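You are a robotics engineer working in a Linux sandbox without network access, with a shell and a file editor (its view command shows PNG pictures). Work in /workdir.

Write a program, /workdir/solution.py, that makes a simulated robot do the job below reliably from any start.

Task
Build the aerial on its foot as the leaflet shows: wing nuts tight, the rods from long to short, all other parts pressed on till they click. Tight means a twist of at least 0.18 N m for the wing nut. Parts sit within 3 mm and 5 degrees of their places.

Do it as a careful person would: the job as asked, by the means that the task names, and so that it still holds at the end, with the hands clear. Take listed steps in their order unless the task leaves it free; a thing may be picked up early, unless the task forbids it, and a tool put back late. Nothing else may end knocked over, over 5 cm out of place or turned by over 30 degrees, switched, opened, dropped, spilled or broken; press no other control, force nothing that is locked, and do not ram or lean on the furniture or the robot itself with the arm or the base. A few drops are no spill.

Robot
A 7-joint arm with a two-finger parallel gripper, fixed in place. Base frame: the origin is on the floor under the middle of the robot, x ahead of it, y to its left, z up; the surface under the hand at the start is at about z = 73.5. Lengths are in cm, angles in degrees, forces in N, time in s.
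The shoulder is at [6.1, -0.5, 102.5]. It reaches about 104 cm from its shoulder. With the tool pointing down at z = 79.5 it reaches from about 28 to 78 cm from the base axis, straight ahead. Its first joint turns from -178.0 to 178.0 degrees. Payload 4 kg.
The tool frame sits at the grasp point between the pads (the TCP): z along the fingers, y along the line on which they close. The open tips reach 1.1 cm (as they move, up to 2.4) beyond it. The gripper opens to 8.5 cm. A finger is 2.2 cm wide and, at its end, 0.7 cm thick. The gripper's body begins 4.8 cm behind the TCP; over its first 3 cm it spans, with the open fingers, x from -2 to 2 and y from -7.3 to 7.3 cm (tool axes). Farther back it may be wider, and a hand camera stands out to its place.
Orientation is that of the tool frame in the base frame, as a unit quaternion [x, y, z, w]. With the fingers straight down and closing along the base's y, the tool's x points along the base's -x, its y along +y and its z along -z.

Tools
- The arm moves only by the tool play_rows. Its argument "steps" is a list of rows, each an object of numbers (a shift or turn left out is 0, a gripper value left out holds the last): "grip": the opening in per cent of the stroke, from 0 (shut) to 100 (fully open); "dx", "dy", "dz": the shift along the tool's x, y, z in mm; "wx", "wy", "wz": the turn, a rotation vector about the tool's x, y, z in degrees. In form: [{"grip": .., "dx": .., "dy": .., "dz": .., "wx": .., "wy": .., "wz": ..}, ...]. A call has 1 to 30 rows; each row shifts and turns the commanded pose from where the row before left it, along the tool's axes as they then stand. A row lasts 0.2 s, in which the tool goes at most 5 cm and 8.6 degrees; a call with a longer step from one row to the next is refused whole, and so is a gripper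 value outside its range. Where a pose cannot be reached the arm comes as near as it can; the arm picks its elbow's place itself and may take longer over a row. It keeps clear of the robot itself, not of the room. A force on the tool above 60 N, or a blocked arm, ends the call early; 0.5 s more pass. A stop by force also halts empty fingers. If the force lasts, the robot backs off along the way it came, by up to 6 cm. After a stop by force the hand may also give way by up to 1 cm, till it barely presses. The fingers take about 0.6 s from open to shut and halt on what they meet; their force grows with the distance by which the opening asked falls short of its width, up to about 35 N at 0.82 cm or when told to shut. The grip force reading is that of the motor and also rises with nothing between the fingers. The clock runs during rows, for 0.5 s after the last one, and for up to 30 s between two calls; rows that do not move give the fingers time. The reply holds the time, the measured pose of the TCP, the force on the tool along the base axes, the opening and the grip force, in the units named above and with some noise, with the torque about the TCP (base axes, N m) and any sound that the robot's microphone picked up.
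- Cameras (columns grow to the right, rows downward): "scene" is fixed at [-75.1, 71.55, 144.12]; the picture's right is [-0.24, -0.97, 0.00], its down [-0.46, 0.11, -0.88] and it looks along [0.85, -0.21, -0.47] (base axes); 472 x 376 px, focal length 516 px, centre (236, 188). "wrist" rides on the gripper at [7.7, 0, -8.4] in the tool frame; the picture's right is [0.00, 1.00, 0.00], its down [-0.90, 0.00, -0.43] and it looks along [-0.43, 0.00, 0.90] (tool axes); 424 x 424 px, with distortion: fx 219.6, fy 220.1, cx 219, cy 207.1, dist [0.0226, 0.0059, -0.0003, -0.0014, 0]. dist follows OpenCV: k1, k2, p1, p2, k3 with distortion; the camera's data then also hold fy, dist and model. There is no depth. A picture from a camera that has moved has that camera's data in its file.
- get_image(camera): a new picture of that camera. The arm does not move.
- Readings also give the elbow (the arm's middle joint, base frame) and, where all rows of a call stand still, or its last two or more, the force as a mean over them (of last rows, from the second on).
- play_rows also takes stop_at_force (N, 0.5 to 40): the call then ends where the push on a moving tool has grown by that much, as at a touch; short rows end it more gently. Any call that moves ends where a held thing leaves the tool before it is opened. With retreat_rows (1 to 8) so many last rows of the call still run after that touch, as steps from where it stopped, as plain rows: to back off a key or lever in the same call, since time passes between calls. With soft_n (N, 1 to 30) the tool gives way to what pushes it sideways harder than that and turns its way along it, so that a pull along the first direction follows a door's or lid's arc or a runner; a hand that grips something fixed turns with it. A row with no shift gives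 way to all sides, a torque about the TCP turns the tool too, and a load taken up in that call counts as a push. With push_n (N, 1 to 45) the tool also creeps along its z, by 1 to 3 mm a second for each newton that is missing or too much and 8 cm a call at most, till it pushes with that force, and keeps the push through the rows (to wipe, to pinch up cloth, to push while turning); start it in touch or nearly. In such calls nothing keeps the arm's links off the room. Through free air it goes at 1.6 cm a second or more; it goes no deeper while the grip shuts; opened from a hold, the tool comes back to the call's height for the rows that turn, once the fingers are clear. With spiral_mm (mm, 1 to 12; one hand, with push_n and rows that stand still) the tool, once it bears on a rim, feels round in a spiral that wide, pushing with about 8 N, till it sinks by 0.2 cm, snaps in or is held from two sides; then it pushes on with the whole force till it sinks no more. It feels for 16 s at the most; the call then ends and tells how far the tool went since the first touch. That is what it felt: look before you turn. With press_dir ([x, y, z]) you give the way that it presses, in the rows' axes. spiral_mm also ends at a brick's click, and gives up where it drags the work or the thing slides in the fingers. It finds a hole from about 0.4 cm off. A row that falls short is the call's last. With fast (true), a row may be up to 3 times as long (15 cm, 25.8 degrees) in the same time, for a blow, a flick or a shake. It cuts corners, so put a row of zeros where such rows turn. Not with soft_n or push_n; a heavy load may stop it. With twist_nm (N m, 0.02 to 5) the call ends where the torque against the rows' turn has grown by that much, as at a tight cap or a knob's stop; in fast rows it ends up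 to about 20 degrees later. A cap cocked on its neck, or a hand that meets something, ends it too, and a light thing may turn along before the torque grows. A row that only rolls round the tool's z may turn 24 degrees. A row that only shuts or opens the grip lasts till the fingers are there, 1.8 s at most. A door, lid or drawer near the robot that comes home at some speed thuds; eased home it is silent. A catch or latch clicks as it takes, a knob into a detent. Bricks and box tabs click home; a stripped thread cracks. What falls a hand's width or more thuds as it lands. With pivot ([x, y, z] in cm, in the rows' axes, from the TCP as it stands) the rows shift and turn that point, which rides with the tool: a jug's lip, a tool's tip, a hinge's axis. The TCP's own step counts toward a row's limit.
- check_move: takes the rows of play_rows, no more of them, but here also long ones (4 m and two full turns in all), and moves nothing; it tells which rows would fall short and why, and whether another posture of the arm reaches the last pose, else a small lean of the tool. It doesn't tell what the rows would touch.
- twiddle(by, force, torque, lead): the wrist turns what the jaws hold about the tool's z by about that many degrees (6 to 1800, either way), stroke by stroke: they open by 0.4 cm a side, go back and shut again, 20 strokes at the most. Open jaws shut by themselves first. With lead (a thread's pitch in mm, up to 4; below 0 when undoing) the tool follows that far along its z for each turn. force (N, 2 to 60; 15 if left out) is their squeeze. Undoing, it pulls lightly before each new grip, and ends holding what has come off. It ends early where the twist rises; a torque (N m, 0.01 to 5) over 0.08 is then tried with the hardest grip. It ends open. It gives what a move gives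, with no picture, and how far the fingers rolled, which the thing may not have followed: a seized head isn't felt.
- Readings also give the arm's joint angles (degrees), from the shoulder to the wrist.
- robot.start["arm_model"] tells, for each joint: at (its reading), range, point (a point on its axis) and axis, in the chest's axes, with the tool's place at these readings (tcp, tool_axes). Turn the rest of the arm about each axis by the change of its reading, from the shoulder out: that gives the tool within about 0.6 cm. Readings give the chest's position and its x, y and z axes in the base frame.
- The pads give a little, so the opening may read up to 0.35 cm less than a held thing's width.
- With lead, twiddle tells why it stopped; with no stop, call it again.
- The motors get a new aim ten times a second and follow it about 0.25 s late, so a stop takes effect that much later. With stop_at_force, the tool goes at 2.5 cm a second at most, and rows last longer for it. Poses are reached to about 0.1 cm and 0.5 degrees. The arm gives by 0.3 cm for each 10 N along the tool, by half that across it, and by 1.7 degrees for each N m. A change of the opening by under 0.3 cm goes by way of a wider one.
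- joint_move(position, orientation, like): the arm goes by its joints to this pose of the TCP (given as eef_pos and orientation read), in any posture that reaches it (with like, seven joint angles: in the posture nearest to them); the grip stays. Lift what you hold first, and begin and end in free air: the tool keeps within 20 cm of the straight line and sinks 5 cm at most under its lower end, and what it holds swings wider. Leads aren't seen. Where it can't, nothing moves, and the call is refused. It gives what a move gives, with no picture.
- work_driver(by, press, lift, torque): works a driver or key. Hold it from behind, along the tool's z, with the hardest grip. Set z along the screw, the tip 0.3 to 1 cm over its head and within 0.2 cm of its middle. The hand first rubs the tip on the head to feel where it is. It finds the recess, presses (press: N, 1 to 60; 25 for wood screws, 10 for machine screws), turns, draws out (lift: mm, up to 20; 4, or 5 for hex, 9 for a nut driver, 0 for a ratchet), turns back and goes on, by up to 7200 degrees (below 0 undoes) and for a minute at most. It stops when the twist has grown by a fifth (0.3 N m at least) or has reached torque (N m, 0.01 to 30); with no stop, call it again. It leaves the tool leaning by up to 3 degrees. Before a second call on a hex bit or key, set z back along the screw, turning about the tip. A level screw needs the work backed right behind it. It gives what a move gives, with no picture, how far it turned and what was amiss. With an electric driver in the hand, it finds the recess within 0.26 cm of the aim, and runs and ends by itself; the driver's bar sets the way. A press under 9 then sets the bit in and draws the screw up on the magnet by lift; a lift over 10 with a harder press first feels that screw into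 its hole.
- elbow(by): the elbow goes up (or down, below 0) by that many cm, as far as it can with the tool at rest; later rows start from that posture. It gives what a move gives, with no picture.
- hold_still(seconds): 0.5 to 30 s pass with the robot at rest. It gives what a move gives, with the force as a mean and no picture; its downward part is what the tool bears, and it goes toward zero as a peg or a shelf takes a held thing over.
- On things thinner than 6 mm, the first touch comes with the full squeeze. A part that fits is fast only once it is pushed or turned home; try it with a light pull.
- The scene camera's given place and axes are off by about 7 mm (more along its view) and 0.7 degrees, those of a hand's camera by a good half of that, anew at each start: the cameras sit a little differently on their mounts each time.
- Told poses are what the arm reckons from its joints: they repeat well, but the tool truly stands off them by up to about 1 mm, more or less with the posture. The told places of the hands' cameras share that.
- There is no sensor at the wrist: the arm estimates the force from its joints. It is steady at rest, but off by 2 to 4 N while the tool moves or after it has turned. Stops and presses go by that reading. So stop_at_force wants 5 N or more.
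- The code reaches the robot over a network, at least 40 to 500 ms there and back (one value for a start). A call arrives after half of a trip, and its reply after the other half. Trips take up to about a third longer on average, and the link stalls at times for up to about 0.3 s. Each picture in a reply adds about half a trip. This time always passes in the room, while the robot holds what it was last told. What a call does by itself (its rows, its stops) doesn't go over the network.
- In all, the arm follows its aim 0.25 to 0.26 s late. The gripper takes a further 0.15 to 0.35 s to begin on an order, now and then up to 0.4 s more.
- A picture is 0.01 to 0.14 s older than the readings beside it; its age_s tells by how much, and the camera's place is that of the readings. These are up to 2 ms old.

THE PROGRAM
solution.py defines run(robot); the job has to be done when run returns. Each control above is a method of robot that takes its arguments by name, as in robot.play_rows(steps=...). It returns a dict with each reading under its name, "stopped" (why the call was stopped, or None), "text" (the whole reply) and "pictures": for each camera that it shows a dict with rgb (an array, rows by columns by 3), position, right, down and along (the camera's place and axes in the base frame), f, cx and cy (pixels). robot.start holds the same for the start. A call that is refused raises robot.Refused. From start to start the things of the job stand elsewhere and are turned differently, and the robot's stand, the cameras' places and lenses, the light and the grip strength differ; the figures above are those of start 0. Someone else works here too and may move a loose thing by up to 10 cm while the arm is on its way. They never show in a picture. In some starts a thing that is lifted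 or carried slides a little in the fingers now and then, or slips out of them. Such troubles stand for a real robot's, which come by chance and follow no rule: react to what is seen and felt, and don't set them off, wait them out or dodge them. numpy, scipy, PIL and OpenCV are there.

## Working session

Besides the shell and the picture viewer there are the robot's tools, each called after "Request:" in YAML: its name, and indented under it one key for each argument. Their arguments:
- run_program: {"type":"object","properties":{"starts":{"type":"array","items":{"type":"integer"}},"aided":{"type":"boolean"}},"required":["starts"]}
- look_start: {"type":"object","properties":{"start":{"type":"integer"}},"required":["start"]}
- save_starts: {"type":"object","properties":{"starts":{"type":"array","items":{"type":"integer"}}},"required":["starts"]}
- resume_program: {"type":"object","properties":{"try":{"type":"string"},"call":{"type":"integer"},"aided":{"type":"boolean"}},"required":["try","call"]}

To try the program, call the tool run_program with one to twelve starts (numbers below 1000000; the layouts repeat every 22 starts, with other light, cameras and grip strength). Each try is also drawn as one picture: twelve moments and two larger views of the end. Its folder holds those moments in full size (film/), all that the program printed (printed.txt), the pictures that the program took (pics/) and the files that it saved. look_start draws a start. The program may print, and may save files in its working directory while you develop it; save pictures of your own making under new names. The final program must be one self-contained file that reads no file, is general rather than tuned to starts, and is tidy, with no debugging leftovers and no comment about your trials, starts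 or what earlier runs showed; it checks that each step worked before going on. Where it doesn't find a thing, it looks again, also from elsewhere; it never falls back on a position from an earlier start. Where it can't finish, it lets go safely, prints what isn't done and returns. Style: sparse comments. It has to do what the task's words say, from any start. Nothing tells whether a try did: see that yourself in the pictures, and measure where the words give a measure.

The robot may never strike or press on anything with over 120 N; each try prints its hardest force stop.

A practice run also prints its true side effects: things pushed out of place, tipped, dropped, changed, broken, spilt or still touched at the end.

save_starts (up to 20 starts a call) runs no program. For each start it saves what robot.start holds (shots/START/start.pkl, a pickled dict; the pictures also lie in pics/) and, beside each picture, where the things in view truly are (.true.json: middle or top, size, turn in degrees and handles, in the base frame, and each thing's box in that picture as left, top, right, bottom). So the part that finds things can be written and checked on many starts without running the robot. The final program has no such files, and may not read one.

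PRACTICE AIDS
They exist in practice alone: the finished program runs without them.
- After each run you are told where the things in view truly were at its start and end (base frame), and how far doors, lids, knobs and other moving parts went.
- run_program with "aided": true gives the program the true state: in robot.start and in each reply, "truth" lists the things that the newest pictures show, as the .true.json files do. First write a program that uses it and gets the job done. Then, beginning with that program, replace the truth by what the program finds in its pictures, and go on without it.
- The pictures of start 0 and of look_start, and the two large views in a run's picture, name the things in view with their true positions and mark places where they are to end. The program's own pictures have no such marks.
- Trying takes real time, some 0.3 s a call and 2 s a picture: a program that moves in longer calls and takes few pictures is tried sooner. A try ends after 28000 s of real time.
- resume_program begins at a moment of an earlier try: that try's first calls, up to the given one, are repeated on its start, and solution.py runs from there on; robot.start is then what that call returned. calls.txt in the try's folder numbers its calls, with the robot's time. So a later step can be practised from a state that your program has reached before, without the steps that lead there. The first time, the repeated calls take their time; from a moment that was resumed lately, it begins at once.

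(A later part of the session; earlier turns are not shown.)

```bash
cd /workdir && cat src/c_arm.py src/e_plan.py src/z_dev.py
```

```text
# ---------------------------------------------------------------- arm

WRIST, REACH, FULL_OPEN, AWAY_FROM_MAST = 31, 72.5, 8.5, 112


class Trouble(Exception):
    """A step did not work out."""


class Refusal(Trouble):
    """The robot declined a move."""


def tip(width):
    """How far the fingertips reach beyond the TCP at this opening."""
    return np.sqrt(5.7 ** 2 - (width / 2 - .6) ** 2) - 3.3


@functools.lru_cache
def hand_boxes(width):
    """Pads, links, body, wrist and cameras, in the tool frame."""
    w, t = width / 2, tip(width)
    boxes = [box((-1.1, s * w, t - 3.8), (1.1, s * (w + .72), t)) for s in SIDES]
    for s in SIDES:
        knuckle = (0, s * (5.6 + .16 * w), -6.4 - .56 * w)
        boxes += [box((-.8, s * (w + .7), t - 5), (.8, s * (w + 1.45), t - 1)),
                  bar((0, s * (w + 1.6), t - 4.7), knuckle, 1.4, .75),
                  bar((0, s * (w + .7), t - 4), (0, s * 1.3, -7.7), 1.95, .55)]
    return np.array(boxes + [box((-2, -6.3 - .24 * w, -9.5), (2, 6.3 + .24 * w, -5.8)),
                             box((-2, -3, -7), (2, 3, -4.8)),
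                             box((-3.8, -4.2, -14), (3.8, 4.2, -6.8)),
                             box((-4.6, -4.6, -36), (4.6, 4.6, -14)),
                             box((4, -4.7, -17.5), (8, 4.7, -13.5)),
                             pose((7.7, 0, -8.5), -25.5 * Y) @ box((-4.5, -2.2, -3), (2.2, 2.2, .4))])


def pointing_down(place, yaw, pitch=0):
    """A tool pose whose camera looks towards yaw."""
    return pose(place, yaw * Z) @ turn((180 - pitch) * Y)


class Arm:
    def __init__(self, robot):
        self.robot, self.reading = robot, robot.start
        self.snaps = self.pops = 0
        self.camera, self.barred = Camera(), []
        model = robot.start['arm_model']
        chest = frame(robot.start['chest position'], *robot.start['chest axes'][1:])
        self.zero = np.array(model['at'])
        self.limits = np.transpose(model['range']) - np.outer(SIDES, (14, 8, 14, 4, 14, 6, 15))
        self.limits[:, 0] = -AWAY_FROM_MAST, AWAY_FROM_MAST
        self.hinges = apply(chest, model['point'])
        self.axes = unit(model['axis'] @ chest[:3, :3].T)
        self.tool_at_zero = chest @ frame(model['tcp'], *model['tool_axes'][1:])
        self.shoulder = np.r_[self.hinges[0, :2], self.hinges[1, 2]]
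        self.aim = self.pose
        self.eye = inv(self.pose) @ told_place(robot.start['pictures']['wrist'])

    @property
    def pose(self):
        return pose(self.reading['eef_pos'], Rotation.from_quat(self.reading['orientation']).as_rotvec(degrees=True))

    @property
    def width(self):
        return self.reading['width']

    @property
    def squeeze(self):
        return self.reading['gripper_force']

    @property
    def joints(self):
        return np.array(self.reading['joint angles'])

    @property
    def wound(self):
        """How far a tool that points down is turned anticlockwise from having its camera on the far side."""
        return wrap(bearing(self.pose[:3, 0]) - bearing(self.wrist(self.pose)))

    def forward(self, joints):
        """The tool's pose at these joint angles, and the Jacobian there."""
        T, hinges, axes = np.eye(4), [], []
        for hinge, axis, by in zip(self.hinges, self.axes, joints - self.zero):
            hinges.append(apply(T, hinge))
            axes.append(T[:3, :3] @ axis)
            about = turn(by * axis)
            T = T @ moved_to(about, hinge - apply(about, hinge))
        T = T @ self.tool_at_zero
        return T, np.c_[np.cross(axes, T[:3, 3] - hinges), 30 * np.array(axes)].T

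    def solve(self, T, joints):
        """Joint angles for T that keep the third one as given."""
        for _ in range(25):
            now, jacobian = self.forward(joints)
            error = np.r_[T[:3, 3] - now[:3, 3], 30 * np.radians(rotation_of(T @ inv(now)))]
            if norm(error) < .05:
                return wrap(joints)
            jacobian[:, 2] = 0
            step = np.degrees(jacobian.T @ np.linalg.solve(jacobian @ jacobian.T + np.eye(6), error))
            joints = joints + step * min(1, 25 / abs(step).max())
        return None

    def wrist(self, T):
        return T[:3, 3] - WRIST * T[:3, 2] - self.shoulder

    def reaches(self, T):
        wrist = self.wrist(T)
        return norm(wrist) < REACH and norm(wrist[:2]) > 26

    def pulled_in(self, T):
        """T, moved towards the robot as far as its reach demands."""
        wrist = self.wrist(T)
        excess = norm(wrist[:2]) - np.sqrt((REACH - .7) ** 2 - wrist[2] ** 2)
        return pose(-max(excess, 0) * unit(wrist * (1, 1, 0))) @ T

    def posture(self, T):
        """Joint angles for T with the elbow up and the joints clear of their stops, or None."""
        heading, options = bearing(self.wrist(T)), []
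        for third in (0, -15, 15, -30, 30, -45, 45):
            joints = self.solve(T, np.array([heading, 40, third, 80, 0, 60, bearing(T[:3, 0]) - heading]))
            spare = -1 if joints is None else np.minimum(joints - self.limits[0], self.limits[1] - joints).min()
            if spare > 0 and self.allows(joints):
                options.append((abs(third) - 3 * min(spare, 8), joints))
            if spare > 8 and options:
                break
        return min(options, key=first, default=(0, None))[1]

    def allows(self, joints):
        at_mast = joints[1] < 46 and joints[0] > 84 + .3 * joints[1]
        return not at_mast and all(abs(joints - q).max() > 12 for q in self.barred)

    def listen(self, reply):
        heard = str(reply.get('heard', ''))
        self.snaps += heard.count('snap')
        self.pops += heard.count('pop')
        return reply

    def call(self, name, **arguments):
        """Runs one of the robot's controls and returns why it stopped, if it did."""
        try:
            self.reading = self.listen(getattr(self.robot, name)(**arguments))
        except self.robot.Refused as why:
            raise Refusal(f'a move was refused ({why})') from None
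        return self.reading['stopped']

    def play(self, way, **options):
        """Plays the rows that lead through these poses and returns why it stopped, if it did."""
        steps = [inv(A) @ B for A, B in zip(way, way[1:])]
        rows = [dict(zip(('dx', 'dy', 'dz', 'wx', 'wy', 'wz'), np.r_[10 * D[:3, 3], rotation_of(D)].tolist()))
                for D in steps]
        for i in range(0, len(rows), 30):
            stopped = self.call('play_rows', steps=rows[i:i + 30], **options)
            if stopped:
                break
        self.aim = self.pose if stopped or apart(self.pose, way[-1])[0] > 1 else way[-1]
        return stopped

    def go(self, *poses, step=3.5):
        stopped = self.play(stepped([self.aim, *poses], step))
        if stopped or apart(self.pose, poses[-1])[0] > 1:
            raise Trouble(stopped or 'a move fell short')

    def roll(self, degrees, place, step=22.6, **options):
        """Rolls the tool about its fingers on its way to a place."""
        T, shares = self.aim, np.linspace(0, 1, int(abs(degrees) / step) + 2)
        return self.play([pose(s * (place - T[:3, 3])) @ T @ turn(s * degrees * Z) for s in shares], **options)

    def jump(self, T, joints):
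        """Goes to T by the joints, in stages where the tool would stray far, and by rows where that is refused."""
        halfway = (self.joints + joints) / 2
        middle = self.forward(halfway)[0]
        if apart(middle, between(self.pose, T, .5))[0] > 14 or middle[2, 3] < min(self.pose[2, 3], T[2, 3]) - 3:
            self.jump(middle, halfway)
            return self.jump(T, joints)
        try:
            stopped = self.call('joint_move', position=T[:3, 3].tolist(), like=joints.tolist(),
                                orientation=Rotation.from_matrix(T[:3, :3]).as_quat().tolist())
        except Refusal:
            log('refused', self.joints, joints) #DEV
            self.barred = [joints, *self.barred[:5]]
            return self.go(*[self.forward(q)[0] for q in np.linspace(self.joints, joints, 8)[1:-1]], T)
        self.aim = self.pose if stopped else T
        if stopped:
            raise Trouble(stopped)

    def feel(self, shift, step=.1):
        """Shifts the tool till it meets something; returns the way that is left."""
        way, end, before, snaps = unit(shift), pose(shift) @ self.aim, np.inf, self.snaps
        while True:
            stopped = self.play(stepped([self.aim, end], step), stop_at_force=5.5 + 5 * step)
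            left = (end - self.pose)[:3, 3] @ way
            if not stopped:
                return left
            if 'as much as was asked' not in stopped:
                raise Trouble(stopped)
            self.aim = pose(-left * way) @ end
            # The force reading is noisy, so only a second stop at the same place counts.
            if left > before - .04 or left < .02 or self.snaps > snaps:
                return left
            before = left

    def sink(self, height, step=.1):
        return self.feel((height - self.aim[2, 3]) * Z, step)

    def grip(self, width):
        """Orders this opening, waits till the fingers stand and returns the opening reached."""
        before = np.inf
        for _ in range(4):
            self.call('play_rows', steps=[{'grip': float(min(100 * width / FULL_OPEN, 100))}])
            squeezing = width < self.width and self.squeeze > 12
            if abs(self.width - width) < .08 or abs(self.width - before) < .03 or squeezing:
                break
            before = self.width
        return self.width

    def shot(self, carried=()):
        picture = self.listen(self.robot.get_image(camera='wrist'))['pictures']['wrist']
        tool = told_place(picture) @ inv(self.eye)
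        return Shot(picture, self.camera, tool, hand_boxes(self.width)[:-3], [p.boxes for p in carried])


# ---------------------------------------------------------------- planning

SAFE_HEIGHT, STAND_OFF, LIFT = 14.5, 5., 2.5


class Grasp:
    """A way to hold a part: the tool's pose in the part's frame and the width between the pads."""

    def __init__(self, hold, width, cost=0.):
        self.hold, self.width, self.cost = hold, width, cost
        self.opening, self.for_mounting = None, False

    def hand(self, spare):
        return joined([hand_boxes(self.width), hand_boxes(self.width + spare)])


def mounting_grasps(kind):
    middle, axis, width = kind.grips[0]
    return [Grasp(frame((*middle[:2], kind.tips + tip(width)), s * axis, -Z), width) for s in SIDES]


def slanting_grasps(part):
    """Grasps on the part's faces and round its tubes, from all sides that face up."""
    down = -part.pose[2, :3]
    grips = [(*grip, (.6, .3, 0, -.3), 0) for grip in part.kind.grips]
    grips += [(np.array(middle), apply(turn(a * Y), X), width, (.6, .4, .22), abs(middle[1]) / 3)
              for middle, width in part.kind.tubes for a in range(0, 180, 9)]
    for middle, axis, width, depths, cost in grips:
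        straight = unit(down - axis * (axis @ down))
        for pitch in range(-60, 61, 10):
            z = apply(turn(pitch * axis), straight)
            slant = angle(z, down)
            for depth, s in itertools.product(depths, SIDES) if slant < 63 else ():
                hold = frame(middle + (depth - tip(width)) * z, s * axis, z)
                yield Grasp(hold, width, cost + slant / 25 + 3 * (.7 - depth))


def release(shape, grasp):
    """The best way to let go of a part held so: its cost and the part's pose over level ground."""
    hand, back, options = corners(grasp.hold @ grasp.hand(.8)), -grasp.hold[:3, 2], []
    for up, slant in itertools.product((Z, X, -X, Y, -Y), (0, 13, 25)):
        resting = shape.middle @ up - (shape.corners @ up).min()
        if resting < 2.5 and up @ back > -.1:
            top = apply(turn(unit(np.cross(up, back)) * slant), up)
            floor = min((shape.corners @ top).min(), (hand @ top).min() - .13)
            fall = shape.middle @ top - floor - resting
            if fall < 1:
                options.append((8 * (up is not Z) + slant / 8 + 2 * fall, raised(turn(swing(top, Z)), -floor)))
    return min(options, key=first, default=(np.inf, None))


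def lowest(boxes):
    return (boxes[:, 2, 3] - abs(boxes[:, 2, :3]).sum(1)).min()


def backed(T, distance):
    return T @ pose(-distance * Z)


def swept(poses, boxes):
    return joined([T @ boxes for T in stepped(poses, 2.5)])


def finished_aerial(steps=len(LEAFLET)):
    return [Part(kind, pose(seat)) for kind, seat in LEAFLET[:steps]]


class Planner:
    def __init__(self, arm, bench):
        self.arm, self.bench = arm, bench

    def above(self, T, load):
        """T backed off along the fingers till the load is at a height that is safe to travel at."""
        rise = max(self.bench.level + SAFE_HEIGHT - lowest(T @ load), 0)
        back = min(rise / -T[2, 2], 15)
        return self.arm.pulled_in(raised(backed(T, back), rise + back * T[2, 2]))

    def lookout(self, T):
        """A pose above T and off to one side, for a second angle of view."""
        hand = hand_boxes(self.arm.width)
        above = self.above(T, hand)
        views = [self.arm.pulled_in(pose(8 * s * unit(T[:3, 1] * (1, 1, 0))) @ above) for s in SIDES]
        views.sort(key=lambda V: abs(norm(self.arm.wrist(V)) - 50))
        free = (V for V in views if gap(swept([V, above], hand), self.bench.fixtures()) > 1.5)
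        return next((V for V in free if self.arm.posture(V) is not None), above)

    def route(self, T, load):
        """Poses and joint angles that lead to T by joint moves, clear of everything."""
        arm, here, fixtures = self.arm, self.arm.pose, self.bench.fixtures()
        middle = between(here, T, .5)[:3, 3] - arm.shoulder
        hub = arm.shoulder + 48 * unit(middle * (1, 1, 0)) + middle[2] * Z
        detours = [[], [moved_to(here, T[:3, 3])], [moved_to(T, here[:3, 3])], [moved_to(here, hub), moved_to(T, hub)]]
        for height, detour in itertools.product((0, 7, 14), detours):
            poses = [arm.pulled_in(raised(V, height)) for V in detour] + [T]
            postures = [arm.posture(V) for V in poses]
            if all(q is not None for q in postures):
                way = joined([arm.forward(q)[0] @ load for a, b in zip([arm.joints, *postures], postures)
                              for q in np.linspace(a, b, int(abs(b - a).max() / 4) + 3)[1:-1]])
                if gap(way, fixtures, 1.) > .6 and lowest(way) > self.bench.level + 6:
                    return list(zip(poses, postures))
        raise Trouble('the arm finds no free way')

    def opening(self, part, grasp, but, mounted=None, room=.6):
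        """How wide the fingers can open to take or leave the part with this grasp; 0 if they cannot."""
        arm, bench, T = self.arm, self.bench, part.pose @ grasp.hold
        if not (arm.reaches(T) and arm.reaches(backed(T, STAND_OFF))):
            return 0
        spares = [s for s in (2.4, 1.6, 1.1, .8) if gap(T @ grasp.hand(s), bench.ground(), .2) > .1]
        fixtures, clutter = bench.fixtures(mounted), bench.clutter(but)
        if not spares or gap(T @ grasp.hand(.8), joined([fixtures, clutter]), .3) < .2:
            return 0
        held = inv(T) @ part.boxes
        above = self.above(T, joined([held, grasp.hand(0)]))
        way_out = swept([raised(T, LIFT), above], joined([held, hand_boxes(grasp.width)]))
        if gap(way_out, fixtures, 2.) < room or gap(way_out, clutter, .3) < .1:
            return 0
        for spare in spares:
            way_in = swept([above, backed(T, STAND_OFF), T], grasp.hand(spare))
            if gap(way_in, fixtures, 2.) > room and gap(way_in, clutter, .7) > spare / 4:
                reachable = all(arm.posture(V) is not None for V in (T, above))
                return grasp.width + spare if reachable else 0
        return 0

    def direct(self, part, but, mounted=None, room=.6):
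        """The grasp that lets the part go straight onto the aerial, if it can be had."""
        grasps = mounting_grasps(part.kind) if part.pose[2, 2] > .999 else []
        for grasp in grasps:
            T = part.pose @ grasp.hold
            grasp.opening, grasp.for_mounting = self.opening(part, grasp, but, mounted, room), True
            # The camera is best on the far side, or for the boom on the side of its mounting holes.
            grasp.cost = -grasp.hold[0, 0] * 9 if part.kind is boom else -T[:3, 0] @ unit(self.arm.wrist(T))
        return min((g for g in grasps if g.opening), key=lambda g: g.cost - g.opening, default=None)

    def for_moving(self, part):
        """A grasp with which the part can be laid down upright in the open, or nearer to upright."""
        shape, options = part.kind.shape, []
        ground = self.bench.ground()
        for grasp in itertools.chain(mounting_grasps(part.kind), slanting_grasps(part)):
            T = part.pose @ grasp.hold
            if T[2, 2] < -.4 and self.arm.reaches(T) and lowest(T @ grasp.hand(.8)) > lowest(ground[:1]):
                cost = release(shape, grasp)[0]
                if cost < (20 if part.pose[2, 2] < -.5 else 8):
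                    options.append((cost + grasp.cost - .3 * T[:3, 0] @ unit(self.arm.wrist(T)), grasp))
        for _, grasp in sorted(options, key=first):
            if gap(grasp.hold @ hand_boxes(grasp.width + .8), shape.solids, .3) > .1:
                grasp.opening = self.opening(part, grasp, part)
                if grasp.opening:
                    return grasp
        return None

    def free_place(self, kind, grasp):
        """A pose on the board where a held part can be let go and taken again at any later step."""
        bench, aerial, here = self.bench, finished_aerial(), self.arm.pose
        lying = release(kind.shape, grasp)[1]
        if lying is None:
            raise Trouble(f'the {kind.name} hangs too askew to be laid down')
        if kind is boom:
            aerial = bench.mounted
        things = joined([bench.fixtures(aerial), bench.clutter()])
        spots = apply(bench.board, [(u, v, 1) for u in np.linspace(-.92, .92, 33) for v in np.linspace(-.68, .8, 12)])
        spots = [s for s in spots if 34 < norm((s - self.arm.shoulder)[:2]) < 67]
        spots.sort(key=lambda s: .05 * norm(s - here[:3, 3]) - gap(box(s, s + (.1, .1, 12))[None], things, 9.))
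        turns = sorted((turn(a * Z) @ lying for a in range(0, 360, 15)), key=lambda P: apart(P @ grasp.hold, here)[1])
        for spot, P in itertools.product(spots[:150], turns):
            part = Part(kind, pose(spot) @ P)
            length = P[:3, 0] if kind is boom else np.cross(P[:3, 1], Z)
            settled = Part(kind, pose(spot, bearing(length) * Z))
            if (gap(part.boxes, things) > 2.5 and self.opening(part, grasp, None)
                    and self.direct(settled, None, aerial, 1.7)):
                return part.pose
        raise Trouble(f'there is no free place for the {kind.name}')


import os, pickle, time, traceback
NM={'saddle':'boom saddle','boom':'aerial boom','clamp plate':'clamp plate','wing nut':'wing nut','dipole':'dipole loop','balun':'balun block','cover':'dipole cover','reflector':'reflector rod','long rod':'long director rod','medium rod':'medium director rod','short rod':'short director rod'}
HT={'saddle':1.5,'boom':1.5,'clamp plate':.9,'wing nut':1.8,'dipole':2.5,'balun':2,'cover':1.5}
class DEV: resume=None; now=[]; truth=[]; t=0; n=0; out=None; job=None
def delta(T): return np.r_[T[:3,3],rotation_of(T)]
def show(a):
    if isinstance(a,Part):
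        name=NM[a.kind.name] if a.kind else 'aerial foot'
        c=apply(a.pose,[-1.07*(a.kind is boom),0,HT.get(a.kind.name,2.2)/2 if a.kind else 5.45])
        s='<%s %.2f (%.1f,%.1f) t%.0f'%(a.kind.name[:6] if a.kind else 'foot',a.score,*c[:2],angle(a.pose[:3,2],Z))
        T=[t for t in DEV.truth if t['name']==name]
        if T:
            t=min(T,key=lambda t:round(norm(c-t['centre'])/3)); e=c-t['centre']
            s+=' e%.2f,%.2f,%.2f y%.0f'%(*e,wrap(bearing(a.pose[:3,0])-t['yaw'],180))+(' T%d'%t['tilt'] if t['tilt'] else '')
        return s+'>'
    if isinstance(a,np.ndarray): return '['+' '.join(('%.2f'%v if abs(v)<10 else '%.0f'%v).replace('0.','.') for v in a)+']'
    if isinstance(a,float): return '%.2f'%a
    return str(a)[:110]
def log(*a):
    s='%4.0f #%d '%(DEV.t,DEV.n-1)+' '.join(show(x) for x in a)
    if DEV.out: DEV.out.write(s+'\n'); DEV.out.flush()
    elif os.environ.get('LOG'): print(s)
def state(job):
    b=job.bench; f=lambda L:[(p.kind.name,p.pose,p.score) for p in L]
    return dict(level=b.level,foot=None if b.foot is None else b.foot.copy(),board=b.board,leaflet=b.leaflet,mounted=f(b.mounted),loose=f(b.loose),carried=f(b.carried),seat=job.arm.camera.seat,white=job.arm.camera.white,hold=job.grasp and (job.grasp.hold,job.grasp.width))
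class Spy:
    def __init__(s,r): s.r=r; s.start=DEV.resume[0] if DEV.resume else r.start; pickle.dump(dict(s.start),open('start.pk','wb')); s.Refused=r.Refused; s.calls=open('calls.log','w'); s.w=r.start['width']
    def __getattr__(s,name):
        def f(**k):
            r=getattr(s.r,name)(**k)
            if name=='get_image':
                T=r.get('truth') or []
                DEV.truth=T+[t for t in DEV.truth if t not in T][:40]
                d=dict(r['pictures']['wrist'],truth=T,width=s.w,t=DEV.t,state=state(DEV.job),tool=told_place(r['pictures']['wrist'])@inv(DEV.job.arm.eye)); DEV.n+=1
                with open('shots.pk','ab') as o: pickle.dump(d,o)
            else:
                DEV.t=r['time']; s.w=r['width']; DEV.now=r.get('truth') or []
                o={a:b for a,b in k.items() if a not in('steps','position','orientation','like')}
                print(r['time'],name,len(k.get('steps',[])),k.get('steps',[{}])[0].get('grip',''),o or '',r['eef_pos'],'F',r['contact_force'],'T',r['torque'],'w',r['width'],r['gripper_force'],'j',[round(v) for v in r['joint angles']],r.get('heard',''),(r['stopped'] or '')[:70],'REACH' if 'out of reach' in r['text'] else '',file=s.calls,flush=True)
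                if r.get('heard') and r['heard']!='snap': log('HEARD',r['heard'])
            return r
        return f
_init=Job.__init__
def _spy_init(s,r):
    _init(s,r); DEV.job=s
    if DEV.resume:
        st=DEV.resume[1]; b=s.bench; s.arm.reading=r.r.start; s.arm.aim=s.arm.pose
        s.arm.camera.seat,s.arm.camera.white=st['seat'],st['white']
        for k in ('level','foot','board','leaflet'): setattr(b,k,st[k])
        for k in ('mounted','loose','carried'): setattr(b,k,[Part({k.name:k for k,_ in LEAFLET}[n],T,sc) for n,T,sc in st[k]])
        if len(b.mounted)>5: s.tight=[p for p in b.mounted if p.kind is nut]
        s.grasp=st['hold'] and Grasp(*st['hold']); s.get_bearings=s.survey=lambda:None
Job.__init__=_spy_init
_run=run
def run(robot):
    DEV.out=open('log.txt','w')
    try: _run(Spy(robot))
    except Exception: log('CRASH'); DEV.out.write(traceback.format_exc()); print('CRASH')
    import resource
    log('END cpu',time.process_time(),'MB',resource.getrusage(0).ru_maxrss//1000)
```

```bash
cd /workdir && cat src/f_job.py
```

```text
# ---------------------------------------------------------------- job

NEAREST_VIEW = 38
IN_HAND = np.array([.3, .1, .01, .05, .05, 1])
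SLIPPED = np.array([1, .1, .5, .05, 15, 1])
SEATED = np.array([.3, .3, .02, .03, .03, 2])
BEHIND_FINGERS = box((-20, -5, -3), (-1, 5, 3))
MISSES = (0, 0), (0, 0), (.07, 0), (-.07, 0), (0, .06), (0, -.06), (.15, 0), (-.15, 0)
PARENTS = {saddle: None, boom: saddle, plate: None, nut: None, balun: dipole, cover: dipole}
THREAD, PITCH, SLOT, PAST_WINGS = .6, .1, 1.5, 3.6
# Grip forces that mean a tight nut when reached so many times; each newton is 0.022 to 0.03 N m.
TIGHT = (15, 1), (12, 3), (9.5, 10)


def handiness(T):
    """Rates a tool pose on the foot: the camera belongs on the far side, or else wound back from there."""
    return T[:3, 0] @ (-1, 1, 0)


class Job:
    def __init__(self, robot):
        self.arm, self.bench = Arm(robot), Bench()
        self.plan = Planner(self.arm, self.bench)
        self.grasp, self.tight, self.unheard = None, [], 0

    def build(self):
        self.persist(self.get_bearings)
        self.persist(self.survey)
        for _ in range(3 * len(LEAFLET)):
            self.persist(self.next_step)
            if not self.bench.todo and not self.popped:
                return self.persist(self.withdraw)
        raise Trouble('parts keep coming off')

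    def next_step(self):
        if self.popped:
            return self.press_back()
        nuts = [p for p in self.bench.mounted if p.kind is nut]
        slack = [p for p in nuts if p not in self.tight]
        if len(nuts) == 2 and slack:
            return self.tighten(slack[-1])
        kind, place = self.bench.todo[0]
        if kind is boom:
            self.make_room()
        for _ in range(6):
            self.take(self.find(kind), True)
            if self.grasp.for_mounting:
                return self.mount(place)
            self.lay_down()
        raise Trouble(f'the {kind.name} does not come to lie upright')

    def persist(self, step, *arguments):
        for tries_left in range(7, -1, -1):
            try:
                self.recover()
                return step(*arguments)
            except Trouble as why:
                print(f'Trouble: {why}.')
                log('TROUBLE', why) #DEV
                if not tries_left:
                    raise

    def give_up(self):
        try:
            self.recover()
        except Trouble as why:
            print(f'The hand could not be freed: {why}.')

    def report(self):
        print(f"Not mounted: {', '.join(kind.name for kind, _ in self.bench.todo) or 'nothing'}.")
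        print(f'Wing nuts tight: {len(self.tight)} of 2. Clicks missing: {self.popped + self.unheard}.')

    # ---- moving

    @property
    def load(self):
        return joined([hand_boxes(self.arm.width), *[p.boxes for p in self.bench.carried]])

    def rise(self):
        here = self.arm.aim
        above = self.plan.above(here, self.load)
        if above[2, 3] > here[2, 3] + 1:
            self.arm.go(backed(here, min(STAND_OFF, above[2, 3] - here[2, 3])), above)

    def travel(self, T):
        self.rise()
        for V, joints in self.plan.route(T, self.load):
            self.arm.jump(V, joints)

    def view(self, eye, yaw=180, pitch=-15):
        """A shot from this camera position, with yaw counted from the direction away from the robot."""
        T = pointing_down(eye, bearing(eye - self.arm.shoulder) + yaw, pitch) @ pose(-self.arm.eye[:3, 3])
        self.travel(self.arm.pulled_in(T))
        return self.arm.shot()

    def tour(self, eyes):
        for eye in eyes:
            try:
                yield self.view(eye)
            except Trouble as why:
                print(f'One view is left out: {why}.')

    # ---- looking round

    def find_foot(self):
        arm, bench = self.arm, self.bench
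        heading = bearing((arm.pose if bench.foot is None else bench.foot)[:3, 3] - arm.shoulder)
        under_shoulder = np.r_[arm.shoulder[:2], bench.level]
        eyes = [apply(pose(under_shoulder, (heading + aside) * Z), (50, 0, 44)) for aside in (0, -35, 35, -70, 70)]
        if not any(bench.spot_foot(shot) for shot in self.tour(eyes)):
            raise Trouble("the aerial's foot is not in sight")

    def get_bearings(self):
        """Finds the foot, calibrates the camera on it, feels for its height and maps the board."""
        arm, bench, camera = self.arm, self.bench, self.arm.camera
        arm.grip(FULL_OPEN)
        self.find_foot()
        heading, shots = bearing(bench.foot[:3, 3] - arm.shoulder), []
        overview = self.view(apply(bench.foot, (0, -2, 51)), bearing(-bench.foot[:3, 1]) - heading)
        camera.white = np.median(sample(overview.rgb, overview.project(apply(bench.foot, 9 * circle(40)))[None])[0], 0)
        for yaw, aside in ((215, 7), (280, -6), (145, -7), (80, 6)):
            eye = apply(pose(bench.foot[:3, 3], (heading + yaw) * Z), (-7, aside, 26))
            shots.append(self.view(eye, yaw, 0))
        bench.foot = calibrated_foot(camera, bench.foot, shots)

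        touch = pointing_down(apply(bench.foot, (5.2, 0, DISC_HEIGHT + tip(0))), bearing(-bench.foot[:3, 0]))
        self.travel(self.plan.above(touch, hand_boxes(0)))
        arm.grip(0)
        arm.go(raised(touch, 8))
        if not bench.track_foot(arm.shot()):
            raise Trouble('the foot has been moved')
        arm.feel(-7.2 * Z, .4)
        if not .4 < arm.feel(-1.8 * Z) < 1.6:
            raise Trouble('the foot is not felt where it is seen')
        log('touch', arm.pose[2, 3] - touch[2, 3], arm.reading['contact_force'], camera.seat) #DEV
        bench.level += arm.pose[2, 3] - touch[2, 3]
        bench.foot[2, 3] = bench.level
        self.rise()
        bench.foot = calibrated_foot(camera, bench.foot, shots)
        bench.map_board(overview)
        log('bearings', Part(None, bench.foot), camera.seat, camera.white, 2 * norm(bench.board[:3, :2], axis=0)) #DEV

    def views(self, nearest_first=False):
        """Shots that cover the board, from other places each time."""
        arm, bench = self.arm, self.bench
        shift = .1 * np.sin(2 * bench.surveys)
        bench.surveys += 1
        spots = apply(bench.board, [(s * u + shift, s * .45 + shift, 1) for s in SIDES for u in (-.9, -.3, .3, .9)])
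        arm.grip(FULL_OPEN)
        out = (spots - arm.shoulder) * (1, 1, 0)
        eyes = spots + np.maximum(NEAREST_VIEW - norm(out, axis=1), 0)[:, None] * unit(out) + 30 * Z
        return self.tour(sorted(eyes, key=lambda eye: nearest_first * norm(eye - arm.pose[:3, 3])))

    def survey(self):
        self.bench.search(list(self.views()))
        log('survey', *self.bench.loose) #DEV

    def find(self, kind):
        """The handiest loose part of a kind; looks over the bench again if none is on record."""
        bench = self.bench
        if kind not in [p.kind for p in bench.loose]:
            bench.loose = [p for p in bench.loose if bench.wanted([p.kind]) >= 0]
            shots = []
            for shot in self.views(True):
                bench.search([shot], shots, LIKELY)
                shots.append(shot)
                if kind in [p.kind for p in bench.loose]:
                    break
            else:
                bench.search(shots)
        parts = [p for p in bench.loose if p.kind is kind]
        if not parts:
            raise Trouble(f'no {kind.name} is in sight')
        return min(parts, key=lambda p: norm(p.middle - self.arm.shoulder))

    def glance(self, near):
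        """A shot that also brings the record of the parts round a point up to date."""
        shot = self.arm.shot(self.bench.carried)
        self.bench.review(shot, near)
        self.bench.search([shot], least=LIKELY)
        return shot

    # ---- taking and laying down

    def choose_grasp(self, part, for_mounting):
        return for_mounting and self.plan.direct(part, part) or self.plan.for_moving(part)

    def approach(self, part, for_mounting):
        """Brings the open fingers just short of a part, measuring it on the way; returns the grasp."""
        arm, bench, plan = self.arm, self.bench, self.plan
        kind, grasp = part.kind, self.choose_grasp(part, for_mounting)
        over = pointing_down(part.middle, bearing(arm.shoulder - part.middle), -20)
        self.travel(plan.lookout(part.pose @ grasp.hold if grasp else over))
        shots = [self.glance(part.middle)]
        for _ in range(5):
            before = part.pose
            if not bench.confirm(part, shots[:3]) or part.kind is not kind:
                bench.search(shots[:1], least=LIKELY)
                raise Trouble(f'the {kind.name} is not where it was seen')
            if not grasp or np.greater(apart(before, part.pose), (.4, 4)).any():
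                grasp = self.choose_grasp(part, for_mounting)
            if not grasp:
                return None
            T = part.pose @ grasp.hold
            near, above = backed(T, STAND_OFF), plan.above(T, grasp.hand(0))
            if np.less(apart(arm.pose, near), (1, 7)).all():
                return grasp
            self.rise()
            if np.greater(apart(arm.pose, above), (12, 25)).any():
                self.travel(above)
            arm.grip(grasp.opening)
            arm.go(above, near)
            shots.insert(0, arm.shot())
        raise Trouble(f'the {kind.name} looks different each time')

    def take(self, part, for_mounting):
        """Lifts a part, or else the neighbour that hems it in."""
        arm, bench = self.arm, self.bench
        grasp = self.approach(part, for_mounting)
        if not grasp:
            others = [p for p in bench.loose if p is not part and gap(p.boxes, part.boxes) < 3]
            hemmed, part = part, min(others, key=lambda p: gap(p.boxes, part.boxes), default=None)
            grasp = part and self.approach(part, False)
            if not grasp:
                bench.loose.remove(hemmed)
                raise Trouble(f'the fingers cannot get at the {hemmed.kind.name}')
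        T = part.pose @ grasp.hold
        log('take', part, 'mount' if grasp.for_mounting else 'move', grasp.width, grasp.opening, angle(T[:3, 2], -Z), arm.joints) #DEV
        if abs(arm.width - grasp.opening) > .2:
            arm.grip(grasp.opening)
        arm.go(backed(T, 2.6))
        if arm.feel(2.6 * T[:3, 2], .4) > .2:
            raise Trouble(f'the fingers met something beside the {part.kind.name}')
        off = (inv(arm.pose) @ T)[:3, 3] * (1, 0, 1)
        if abs(arm.grip(0) - grasp.width) > .35:
            log('width', arm.width) #DEV
            arm.grip(grasp.opening)
            raise Trouble(f'the fingers missed the {part.kind.name}')
        bench.loose.remove(part)
        bench.carried, self.grasp = [Part(part.kind, pose(off) @ inv(grasp.hold))], grasp
        arm.go(raised(T, LIFT), self.plan.above(T, self.load))

    def lay_down(self):
        arm, bench, grasp = self.arm, self.bench, self.grasp
        kind = bench.carried[0].kind
        for _ in range(3):
            part = Part(kind, self.plan.free_place(kind, grasp))
            T = part.pose @ grasp.hold
            self.travel(self.plan.above(T, self.load))
            self.glance(part.middle)
            if gap(part.boxes, bench.clutter()) > 2:
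                break
        arm.go(raised(T, LIFT))
        arm.feel(-LIFT * Z, .3)
        self.let_go()
        bench.loose.append(part)
        self.rise()
        log('laid', part) #DEV

    def let_go(self):
        self.arm.grip(self.arm.width + .9)
        self.bench.carried = []

    def recover(self):
        """Gets back to an empty hand at a safe height."""
        if self.bench.carried and self.arm.grip(0) < .2:
            self.bench.carried = []
        self.rise()
        if self.bench.carried:
            self.lay_down()

    def make_room(self):
        """Moves away the parts that the aerial would hang over by the time they are needed."""
        kinds = [kind for kind, _ in LEAFLET]
        for _ in kinds:
            for part in self.bench.loose:
                aerial = finished_aerial(kinds.index(part.kind) + kinds.count(part.kind) - 1)
                under = gap(raised(part.boxes, 7), self.bench.aerial(aerial), 10.) < 9
                if under and part.kind is not boom and not self.plan.direct(part, part, aerial, 1.2):
                    self.take(part, False)
                    self.lay_down()
                    break
            else:
                return

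    # ---- mounting

    def measure_held(self, shots):
        part, views = self.bench.carried[0], [s.in_tool_frame() for s in shots]
        kind, shape = part.kind, part.kind.shape
        if kind in RODS:
            part.pose = centred(kind.probe, part.pose, views[:1], IN_HAND).pose
            part.kind = rod_by_length(self.bench.rods_left, part.pose, views, SLIPPED, [[BEHIND_FINGERS]])
            if part.kind is not kind:
                raise Trouble(f'the rod in the hand is not the {kind.name}')
        slipped = Fit(shape, part.pose, views[:1], SLIPPED, reaches=(12, 8, 5, 3, 2, 2))
        fit, newest = Fit(shape, part.pose, views, IN_HAND), Fit(shape, part.pose, views[:1], IN_HAND)
        fit = newest if newest.score > fit.score + .07 else fit
        log('held', fit.score, slipped.score, delta(fit.pose @ self.grasp.hold), delta(slipped.pose @ self.grasp.hold)) #DEV
        if fit.score < max(.3, slipped.score - .15):
            raise Trouble(f'the {kind.name} has slid in the fingers')
        part.pose = fit.pose

    def measure_seat(self, kind, seat, shots):
        """Where a part is to end, going by the thing that it is put onto."""
        bench = self.bench
        parent = next((p for p in bench.mounted if p.kind is PARENTS.get(kind, boom)), None)
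        shape, base = (parent.kind.shape, parent.pose) if parent else (FOOT, np.eye(4))
        blockers = [bench.foot @ p.boxes for p in bench.mounted if p is not parent]
        fit = Fit(shape, slid(shape, bench.foot @ base, shots[-1], .4, blockers)[1], shots, SEATED, blockers)
        log('seat', fit.score, delta(inv(bench.foot @ seat) @ fit.pose @ inv(base) @ seat)) #DEV
        if fit.score < .35:
            raise Trouble(f'the seat of the {kind.name} is not seen')
        return fit.pose @ inv(base) @ seat

    def hover(self, T):
        """Goes above a tool pose given in the foot's frame, following the foot if it has been moved."""
        bench = self.bench
        for _ in range(3):
            self.travel(self.plan.above(bench.foot @ T, self.load))
            shot = self.arm.shot(bench.carried)
            if bench.track_foot(shot):
                return shot
            self.find_foot()
        raise Trouble('the foot does not stay put')

    def mount(self, place):
        arm, bench = self.arm, self.bench
        part = bench.carried[0]
        kind = part.kind
        seats = [pose(place, yaw * Z) for yaw in {boom: (0,), nut: (90, 270)}.get(kind, (0, 180))]
        seat = max(seats, key=lambda S: handiness(S @ self.grasp.hold))
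        shots = [self.hover(seat @ self.grasp.hold)]
        gap_above = kind.stroke + .5
        T = bench.foot @ seat @ inv(part.pose)
        arm.go(raised(T, gap_above + 1.5))
        arm.feel(-1.5 * Z, .3)
        for miss in MISSES:
            shots = [arm.shot(bench.carried), shots[-1]]
            self.measure_held(shots)
            T = self.measure_seat(kind, seat, shots) @ inv(part.pose)
            arm.go(raised(T, gap_above - .1) @ pose((*miss, 0)))
            if self.push_home(kind, T[2, 3]):
                break
            arm.go(raised(arm.aim, T[2, 3] + gap_above - arm.aim[2, 3]), step=.5)
        else:
            raise Trouble(f'the {kind.name} does not go on')
        if kind is nut:
            bench.carried = []
            self.run_down(np.r_[(T @ part.pose)[:2, 3], T[2, 3]])
        else:
            self.let_go()
            self.rise()
            if not bench.sits(Part(kind, seat), [arm.shot()]):
                raise Trouble(f'the {kind.name} is not in its place')
        bench.mounted.append(Part(kind, seat))
        log('MOUNTED', Part(kind, bench.foot @ seat)) #DEV

    def push_home(self, kind, height):
        """Lowers the held part till the tool is at this height; tells whether it went home."""
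        arm = self.arm
        height += THREAD * (kind is nut)
        if arm.pose[2, 3] > height + 2 and (arm.feel(-.9 * Z) > .1 or arm.sink(height + .3, .3) > .1):
            log('rim', arm.pose[2, 3] - height, arm.reading['contact_force']) #DEV
            return False
        if kind is cover:
            blocked = arm.sink(height + .45) > .15
            log('half', arm.pose[2, 3] - height, arm.reading['contact_force']) #DEV
            if self.popped:
                raise Trouble('a part has come loose under the cover')
            if blocked:
                return False
        snaps = arm.snaps
        arm.sink(height - .3)
        log('down', arm.pose[2, 3] - height, arm.reading['contact_force'], arm.snaps - snaps) #DEV
        if not kind.clicks:
            return abs(arm.pose[2, 3] - height) < .22
        for force in (6, 8.5):
            if arm.snaps == snaps and arm.pose[2, 3] < height + .35:
                arm.call('play_rows', steps=[{}] * 8, push_n=force)
                log('push', arm.pose[2, 3] - height, arm.reading['contact_force'], arm.snaps - snaps) #DEV
        return arm.snaps > snaps

    # ---- mounted parts

    def reach_for(self, part, opening, clearance=2.5):
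        """Brings the fingers over a mounted part; returns the grasp and the tool's pose for it."""
        grasp = max(mounting_grasps(part.kind), key=lambda g: handiness(part.pose @ g.hold))
        shot = self.hover(part.pose @ grasp.hold)
        T = self.measure_seat(part.kind, part.pose, [shot]) @ grasp.hold
        self.arm.grip(opening)
        self.arm.go(raised(T, clearance))
        return grasp, T

    def withdraw(self):
        """Takes the hand well clear of the aerial and returns shots of it from two sides."""
        self.arm.grip(FULL_OPEN)
        return [self.view(apply(self.bench.foot, (u, 2, 34))) for u in (9, -9)]

    @property
    def popped(self):
        """How many parts have come loose again, going by the sounds."""
        held = self.arm.snaps - self.arm.pops + self.unheard
        return max(sum(p.kind.clicks for p in self.bench.mounted) - held, 0)

    def press_back(self):
        """Strikes off what has fallen, then presses on one part after another till the loose one clicks."""
        bench, last = self.bench, self.bench.mounted[-1]
        shots = self.withdraw()
        if not bench.track_foot(shots[0]):
            self.find_foot()
        bench.mounted = [p for p in bench.mounted if not p.kind.clicks or bench.sits(p, shots)]
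        lid = next((p for p in bench.mounted if p.kind is cover), None)
        for part in sorted(bench.mounted, key=lambda p: norm(p.middle - last.middle)):
            if self.popped and part.kind.clicks and not (lid and part.kind is balun):
                self.press(part)
        if self.popped and lid:
            self.take_off(lid)
        else:
            self.unheard += self.popped

    def press(self, part):
        arm, kind = self.arm, part.kind
        width = kind.grips[0][2]
        top = kind.shape.corners[:, 2].max() + tip(width - 1.2) - kind.tips - tip(width)
        T = self.reach_for(part, width - 1.2, top + 1.5)[1]
        arm.sink(T[2, 3] + top - .3)
        log('pressed', kind.name, arm.pose[2, 3] - T[2, 3] - top, arm.reading['contact_force'], self.popped) #DEV
        self.rise()

    def take_off(self, part):
        arm, bench = self.arm, self.bench
        grasp, T = self.reach_for(part, part.kind.grips[0][2] + 1.6)
        if arm.sink(T[2, 3], .3) > .3 or abs(arm.grip(0) - grasp.width) > .35:
            self.let_go()
            raise Trouble(f'the fingers missed the {part.kind.name}')
        bench.mounted.remove(part)
        bench.carried, self.grasp = [Part(part.kind, inv(grasp.hold))], grasp
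        arm.go(raised(T, LIFT), step=.1)
        self.lay_down()

    # ---- wing nuts

    def wind_back(self, place, opening):
        """Opens and takes the wrist back by a half turn if it is near its stop."""
        if self.arm.wound < -45:
            self.arm.grip(PAST_WINGS)
            self.arm.roll(-180, place)
            self.arm.grip(opening)

    def run_down(self, stud):
        """Starts a nut by its wing tips, then spins it nearly home with its wings loose between the pads."""
        arm, turned = self.arm, self.arm.wound
        free = 360 * THREAD / PITCH - 80

        def place():
            return stud + (THREAD - PITCH * turned / 360) * Z

        arm.grip(2.5)
        arm.roll(turned, place())
        arm.grip(PAST_WINGS)
        arm.roll(-90 if arm.wound < 30 else 90, place())
        arm.grip(SLOT)
        while turned < free - 30:
            self.wind_back(place(), SLOT)
            by = min(arm.wound + 90, free - turned)
            turned += by
            if arm.roll(by, place(), twist_nm=.7) or arm.squeeze > 5:
                log('snug', turned, arm.width, arm.reading['stopped']) #DEV
                break
        arm.grip(PAST_WINGS)

    def seize_hub(self, stud):
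        """Turns the fingers till they close on a nut's hub, beside its wings."""
        for _ in range(7):
            if 1 < self.arm.grip(0) < 1.7:
                return True
            self.arm.grip(PAST_WINGS)
            self.arm.roll(30, stud)
            self.wind_back(stud, PAST_WINGS)
        return False

    def tighten(self, part):
        """Turns a nut a little at a time. Its wings pry at the pads, so the grip force shows the torque."""
        arm, bench = self.arm, self.bench
        grasp, T = self.reach_for(part, PAST_WINGS)
        stud, forces = T[:3, 3], np.zeros(1)
        if arm.sink(stud[2], .3) > .3:
            raise Trouble('the fingers met something beside the wing nut')
        if self.seize_hub(stud):
            arm.grip(SLOT)
            for _ in range(130):
                self.wind_back(stud, SLOT)
                arm.roll(np.interp(forces[-1], (2, 3, 8), (20, 10, 8)), stud, step=7)
                forces = np.r_[forces, arm.squeeze * (SLOT < arm.width < 2.6)]
                if any((forces > least).sum() >= times for least, times in TIGHT):
                    log('TIGHT', len(forces), forces[-14:], arm.width) #DEV
                    self.tight.append(part)
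                    arm.grip(PAST_WINGS)
                    return
        log('slack', forces[-14:], arm.width) #DEV
        bench.mounted.remove(part)
        if 1 < arm.grip(0) < 1.7:
            self.grasp = Grasp(grasp.hold @ turn(90 * Z), nut.grips[1][2])
            bench.carried = [Part(nut, inv(self.grasp.hold))]
        else:
            arm.grip(PAST_WINGS)
        raise Trouble('the wing nut has not taken its thread')


def run(robot):
    job = Job(robot)
    try:
        job.build()
    except Trouble:
        job.give_up()
    job.report()
```

```bash
cd /workdir && cat dev/ed.py dev/util.py dev/t6.py dev/n4.py dev/sm.sh ex/x6.py; ls runs | tail -40; df -h . | tail -1
```

```text
def ed(f,*pairs):
    p='/workdir/src/'+f; s=open(p).read()
    for a,b in zip(pairs[::2],pairs[1::2]):
        if isinstance(a,tuple):
            assert s.count(a[0])==1,(s.count(a[0]),a[0]); i=s.index(a[0]); j=s.index(a[1],i+len(a[0])) if a[1] else len(s); s=s[:i]+b+s[j:]
        else:
            assert s.count(a)==1,(s.count(a),a); s=s.replace(a,b)
    open(p,'w').write(s)
import pickle,os,sys,time
os.environ['OMP_NUM_THREADS']='1';os.environ['OPENBLAS_NUM_THREADS']='1'
import glob
for f in sorted(glob.glob('/workdir/src/[a-z]_*.py')): exec(compile(open(f).read(),f,'exec'))
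np.set_printoptions(precision=3,suppress=True,linewidth=170)
def loadshots(run,cam):
    out=[]
    for d in pickle.load(open('/workdir/runs/'+run+'/shots.pkl','rb')):
        if d['rgb'].shape[0]!=424: continue
        T=pose(d['p']); T[:3,:3]=d['R']
        s=Shot(d,cam,T,hand_boxes(d['width'])[:-3]); s.tag=d['tag']; s.truth=d['truth']; s.tool=T; s.width=d['width']; out.append(s)
    return out
def tile(ims,cols,out='/workdir/v/a.png'):
    ims=list(ims)
    while len(ims)%cols: ims.append(ims[0]*0)
    cv2.imwrite(out,np.vstack([np.hstack(ims[i:i+cols]) for i in range(0,len(ims),cols)]))
def overlay(o,size=100,px=300,c=None,text='',more=()):
    s=o.shot; z=px/size
    if c is None: c=np.median(o.pixels,0) if len(o.pixels) else np.array([212,212])
    c=np.clip(np.round(c).astype(int)-size//2,0,424-size)
    im=cv2.resize((255*(s.rgb[c[1]:c[1]+size,c[0]:c[0]+size,::-1].clip(0,255)/255)**.7).astype(np.uint8),(px,px),interpolation=cv2.INTER_CUBIC)
    for q in (o,*more):
      for p,w in zip((q.pixels-c+.5)*z-.5,q.support): cv2.circle(im,tuple(int(v) for v in p.round()),1,(0,255,0) if w>.45 else (255,0,255),-1)
    cv2.putText(im,text or s.tag,(3,14),0,.45,(0,255,255),1)
    return im
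SH={'aerial foot':FOOT,'boom saddle':SADDLE,'aerial boom':BOOM,'clamp plate':PLATE,'wing nut':NUT,'dipole loop':DIPOLE,'balun block':BALUN,'dipole cover':COVER,'reflector rod':rod_shape(25),'long director rod':rod_shape(18),'medium director rod':rod_shape(15.5),'short director rod':rod_shape(13)}
def tpose(t):
    T=pose(t['centre'][:2]+[t['foot_top_z'][0]],t['yaw']*Z)
    return T@pose(1.07*X) if t['name']=='aerial boom' else T
def brief(T): return np.r_[T[:3,3],bearing(T[:3,0]),angle(T[:3,2],Z)].round(2).tolist()
def autocal(cam,S):
    T=[tpose(t) for s in S for t in s.truth if t['name']=='aerial foot'][0]
    cam.white=np.median(sample(S[0].rgb,S[0].project(apply(T,circle(40)*9))[None])[0],0)
    for rnd in range(2):
        fs=[Fit(FOOT,slid(FOOT,T,s,1.2)[1],[s],LEVEL) for s in S]
        T=calibrate(cam,T,[f.lines[0] for f in fs if f.score>.5])
    return T
NM={'saddle':'boom saddle','boom':'aerial boom','clamp plate':'clamp plate','wing nut':'wing nut','dipole':'dipole loop','balun':'balun block','cover':'dipole cover','reflector':'reflector rod','long rod':'long director rod','medium rod':'medium director rod','short rod':'short director rod'}
def judge(p,truth):
    c=[t for t in truth if t['name']==NM[p.kind.name]]
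    if not c: return 99,0,0
    def ctr(t): return apply(p.pose,[-1.07*(p.kind is boom),0,t['size'][2]/2])
    t=min(c,key=lambda t:norm(ctr(t)-t['centre']))
    return round(float(norm(ctr(t)-t['centre'])),2),round(float(angle(p.pose[:3,2],Z))),t['tilt']

KINDS={k.name:k for k,_ in LEAFLET}
def records(run):
    f=open(glob.glob('/workdir/runs/'+run+'/shots.pk')[0],'rb'); out=[]
    while True:
        try: out.append(pickle.load(f))
        except EOFError: return out
def restore(d):
    s=d['state']; cam=Camera(); cam.seat=s['seat'].copy(); cam.white=s['white']; b=Bench()
    for k in ('level','foot','board','leaflet'): setattr(b,k,s[k])
    for k in ('mounted','loose','carried'): setattr(b,k,[Part(KINDS[n],T,sc) for n,T,sc in s[k]])
    DEV.truth=d['truth']
    return cam,b
class FakeRobot: start=pickle.load(open('/workdir/shots/0/start.pkl','rb'))
ARM=Arm(FakeRobot)
def mkshot(d,cam):
    s=Shot(d,cam,d.get('tool',told_place(d)@inv(ARM.eye)),hand_boxes(d['width'])[:-3],[T@KINDS[n].shape.solids for n,T,_ in d['state']['carried']]); s.tag='%.0f'%d['t']; s.truth=d['truth']; return s
exec(open('/workdir/dev/util.py').read())
SURE=float(os.environ.get('SURE',SURE))
for run in sys.argv[1:]:
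    cam=Camera(); S=loadshots(run,cam); b=Bench(); b.foot=autocal(cam,S); b.map_board(S[0])
    truth=[t for s in S for t in s.truth]; t0=time.time(); good=[];bad=[]
    for fam in FAMILIES:
        P=b.spot(fam,b.wanted(fam),S[1:],()); b.loose+=P
        for p in P+b.spare:
            e,t,tt=judge(p,truth)
            (good if e<.9 else bad).append(('%s %.2f' if p in P else '(%s %.2f)')%(p.kind.name[:4],p.score)+(' t%d/%d'%(t,tt) if abs(t-tt)>2 else ''))
    print(run,'%.1fs'%(time.time()-t0),len(good),', '.join(good),'\n    BAD',', '.join(bad))
exec(open('/workdir/dev/util.py').read())
def outline(c, face, step=.4):
    c=np.array(c,float)
    return [samples(spaced(a, b, step), unit(b - a), face, face, 0, True) for a, b in zip(c, np.roll(c,-1,0))], []
def prism(c,half,step=.2):
    c=np.array([(x,0,z) for x,z in c]); E=[]
    for a,b in zip(c,c[1:]):
        out=unit(np.cross(b-a,Y)); out*=np.sign(out@(a-c.mean(0)))
        E+=[samples(spaced(a,b,step)+s*half*Y,unit(b-a),out,s*Y) for s in SIDES]
    return E,[]
def cone(r0,r1,h):
    E=[]
    for t in np.linspace(.1,.9,5): E+=[samples([t*h*Z],Z,0,0,s*(r0+t*(r1-r0))) for s in SIDES]
    for r,z,f in ((r0,0,-Z),(r1,h,Z)):
        o=circle(16); E.append(samples(z*Z+r*o,np.cross(Z,o),f,o,0,False))
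    return E,[]
def mk(r0,r1,h,z0,x1,z1,x2,z2,x3,t):
    return Shape(solid(*[turn(a*Z)@box((-.44,-.44,0),(.44,.44,h)) for a in (0,45)]),cone(r0,r1,h),
      *[prism([(s*r0*.96,z0),(s*x1,z1),(s*x2,z2),(s*x3,z2),(s*r1,h)],t) for s in SIDES],
      solid(*[bar((s*.85,0,.65),(s*1.3,0,1.6),.2,t) for s in SIDES]))
x=np.array([.75,.65,.95,.25,1.42,.85,1.48,1.78,1.07,.15]); sets=[]
for run,ns,ups in (('024_start6',range(19,24),[(.27,.96,-.1),(-.27,.96,-.1)]),('024_start9',range(18,23),[(0,.88,-.47)]),('024_start6',range(34,38),[Z]),('024_start9',[33],[(.27,.96,-.1),(-.27,.96,-.1)])):
    R=records(run); cam,b=restore(R[ns[0]]); S=[mkshot(R[n],cam) for n in ns]; sh=mk(*x)
    t=min((t for t in S[0].truth if t['name']=='wing nut'),key=lambda t:norm(S[0].place[:3,3]-t['centre']))
    G=[slid(sh,pose(t['centre'],a*Z)@turn(swing(np.array(u),Z))@pose(-.9*Z),S[0],.4) for a in range(0,360,10) for u in ups]
    f=max((Fit(sh,g[1],S,FREE,reaches=(6,4,3,2,2)) for g in sorted(G,key=first)[-4:]),key=lambda f:f.score); sets.append([S,f.pose])
def ev(x): return np.mean([np.hstack([o.support for o in Fit(mk(*x),T,S,FREE,reaches=(3,2)).lines]).mean() for S,T in sets])
best=ev(x); print(best)
for st in (.08,.04,.02):
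  for i in range(len(x)):
    for s in (-1,1):
        while True:
            y=x.copy(); y[i]+=s*st; e=ev(y)
            if e>best+.002: x,best=y,e
            else: break
print(x,best); ims=[]
for S,T in sets:
    f=Fit(mk(*x),T,S,FREE); print(f.pose[2,:3],f.score); ims+=[overlay(o,90,270) for o in f.lines]
tile(ims,5)
#!/bin/sh
for d in /workdir/runs/$1_*; do echo "== $(basename $d) $(grep -c MOUNTED $d/log.txt) $(tail -1 $d/log.txt) $(tail -2 $d/printed.txt | tr '\n' ' ')"; grep -E "TROUBLE|HEARD|TIGHT|slack|snug|pressed|CRASH|Error|refused| rim " $d/log.txt | cut -c1-${2:-110}; done
def closeups(self,c,yaws=(0,90,180,270)):
    arm=self.arm; arm.grip(FULL_OPEN); head=bearing(c-arm.shoulder)
    for yaw,pitch in [(180,-5)]+[(y,35) for y in yaws]:
        T=pointing_down(c,head+yaw,pitch); ray=unit(np.array([-.25,0,1.]))
        T=T@pose(-arm.eye[:3,3]-10*ray); T=raised(T,max(0,self.bench.level+2.8-lowest(T@self.load)))
        A=raised(T,12)
        try:
            if gap(swept([A,T],self.load),self.bench.fixtures())<1 or arm.posture(T) is None: continue
            self.travel(A); arm.go(T); arm.shot(); log('CLOSE',c); arm.go(A)
        except Trouble as e: log('skip',e)
def build(self):
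    arm,b=self.arm,self.bench
    self.persist(self.get_bearings); self.persist(self.survey)
    for kind,pitch in ((nut,85),(cover,115),(nut,100),(balun,100),(saddle,115)):
     for attempt in range(2):
      try:
        self.recover(); self.take(self.find(kind),False)
        things=joined([b.fixtures(),b.clutter()]); D=None
        spots=apply(b.board,[(u,v,1) for u in np.linspace(-.8,.8,17) for v in (-.6,-.3,0,.3)])
        for c,yaw,s in itertools.product(sorted(spots,key=lambda s:-gap(box(s,s+(.1,.1,12))[None],things,15.)),range(0,360,30),SIDES):
            T=pointing_down(c,yaw,s*pitch); T=raised(T,b.level+3.5-lowest(T@self.load[:-1]) if s<0 else b.level+3.5-lowest(T@self.load)); A=raised(T,11)
            if gap(swept([A,T],self.load),b.fixtures())>2 and arm.posture(T) is not None and arm.posture(A) is not None:
                try: self.plan.route(A,self.load)
                except Trouble: continue
                D=T; break
        self.travel(A); arm.go(D); self.let_go(); arm.go(A)
        self.view(c+24*Z); t=min((t for t in DEV.truth[:15] if t['name']==NM[kind.name]),key=lambda t:norm(c-t['centre'])); log('DROPPED',t['name'],t['tilt'])
        closeups(self,np.array(t['centre'])); b.leaflet.append([box(np.array(t['centre'])-(1,1,1),np.array(t['centre'])+(1,1,0))]); break
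      except Trouble as e: log('TROUBLE',e)
Job.build=build
006_start0
007_start0
008_start0
009_start0
010_start0
011_start0
012_start0
013_start0
014_start11
014_start13
014_start2
014_start3
015_start20
015_start8
015_start9
016_start0
016_start1
016_start17
017_start0
018_start0
018_start1
018_start17
019_start17
020_start0
021_start11
021_start13
021_start17
021_start20
021_start3
021_start8
022_start2
022_start4
022_start5
022_start6
022_start7
022_start9
023_start6
023_start9
024_start6
024_start9
/dev/vda        252G  3.6G   78G   5% /
```

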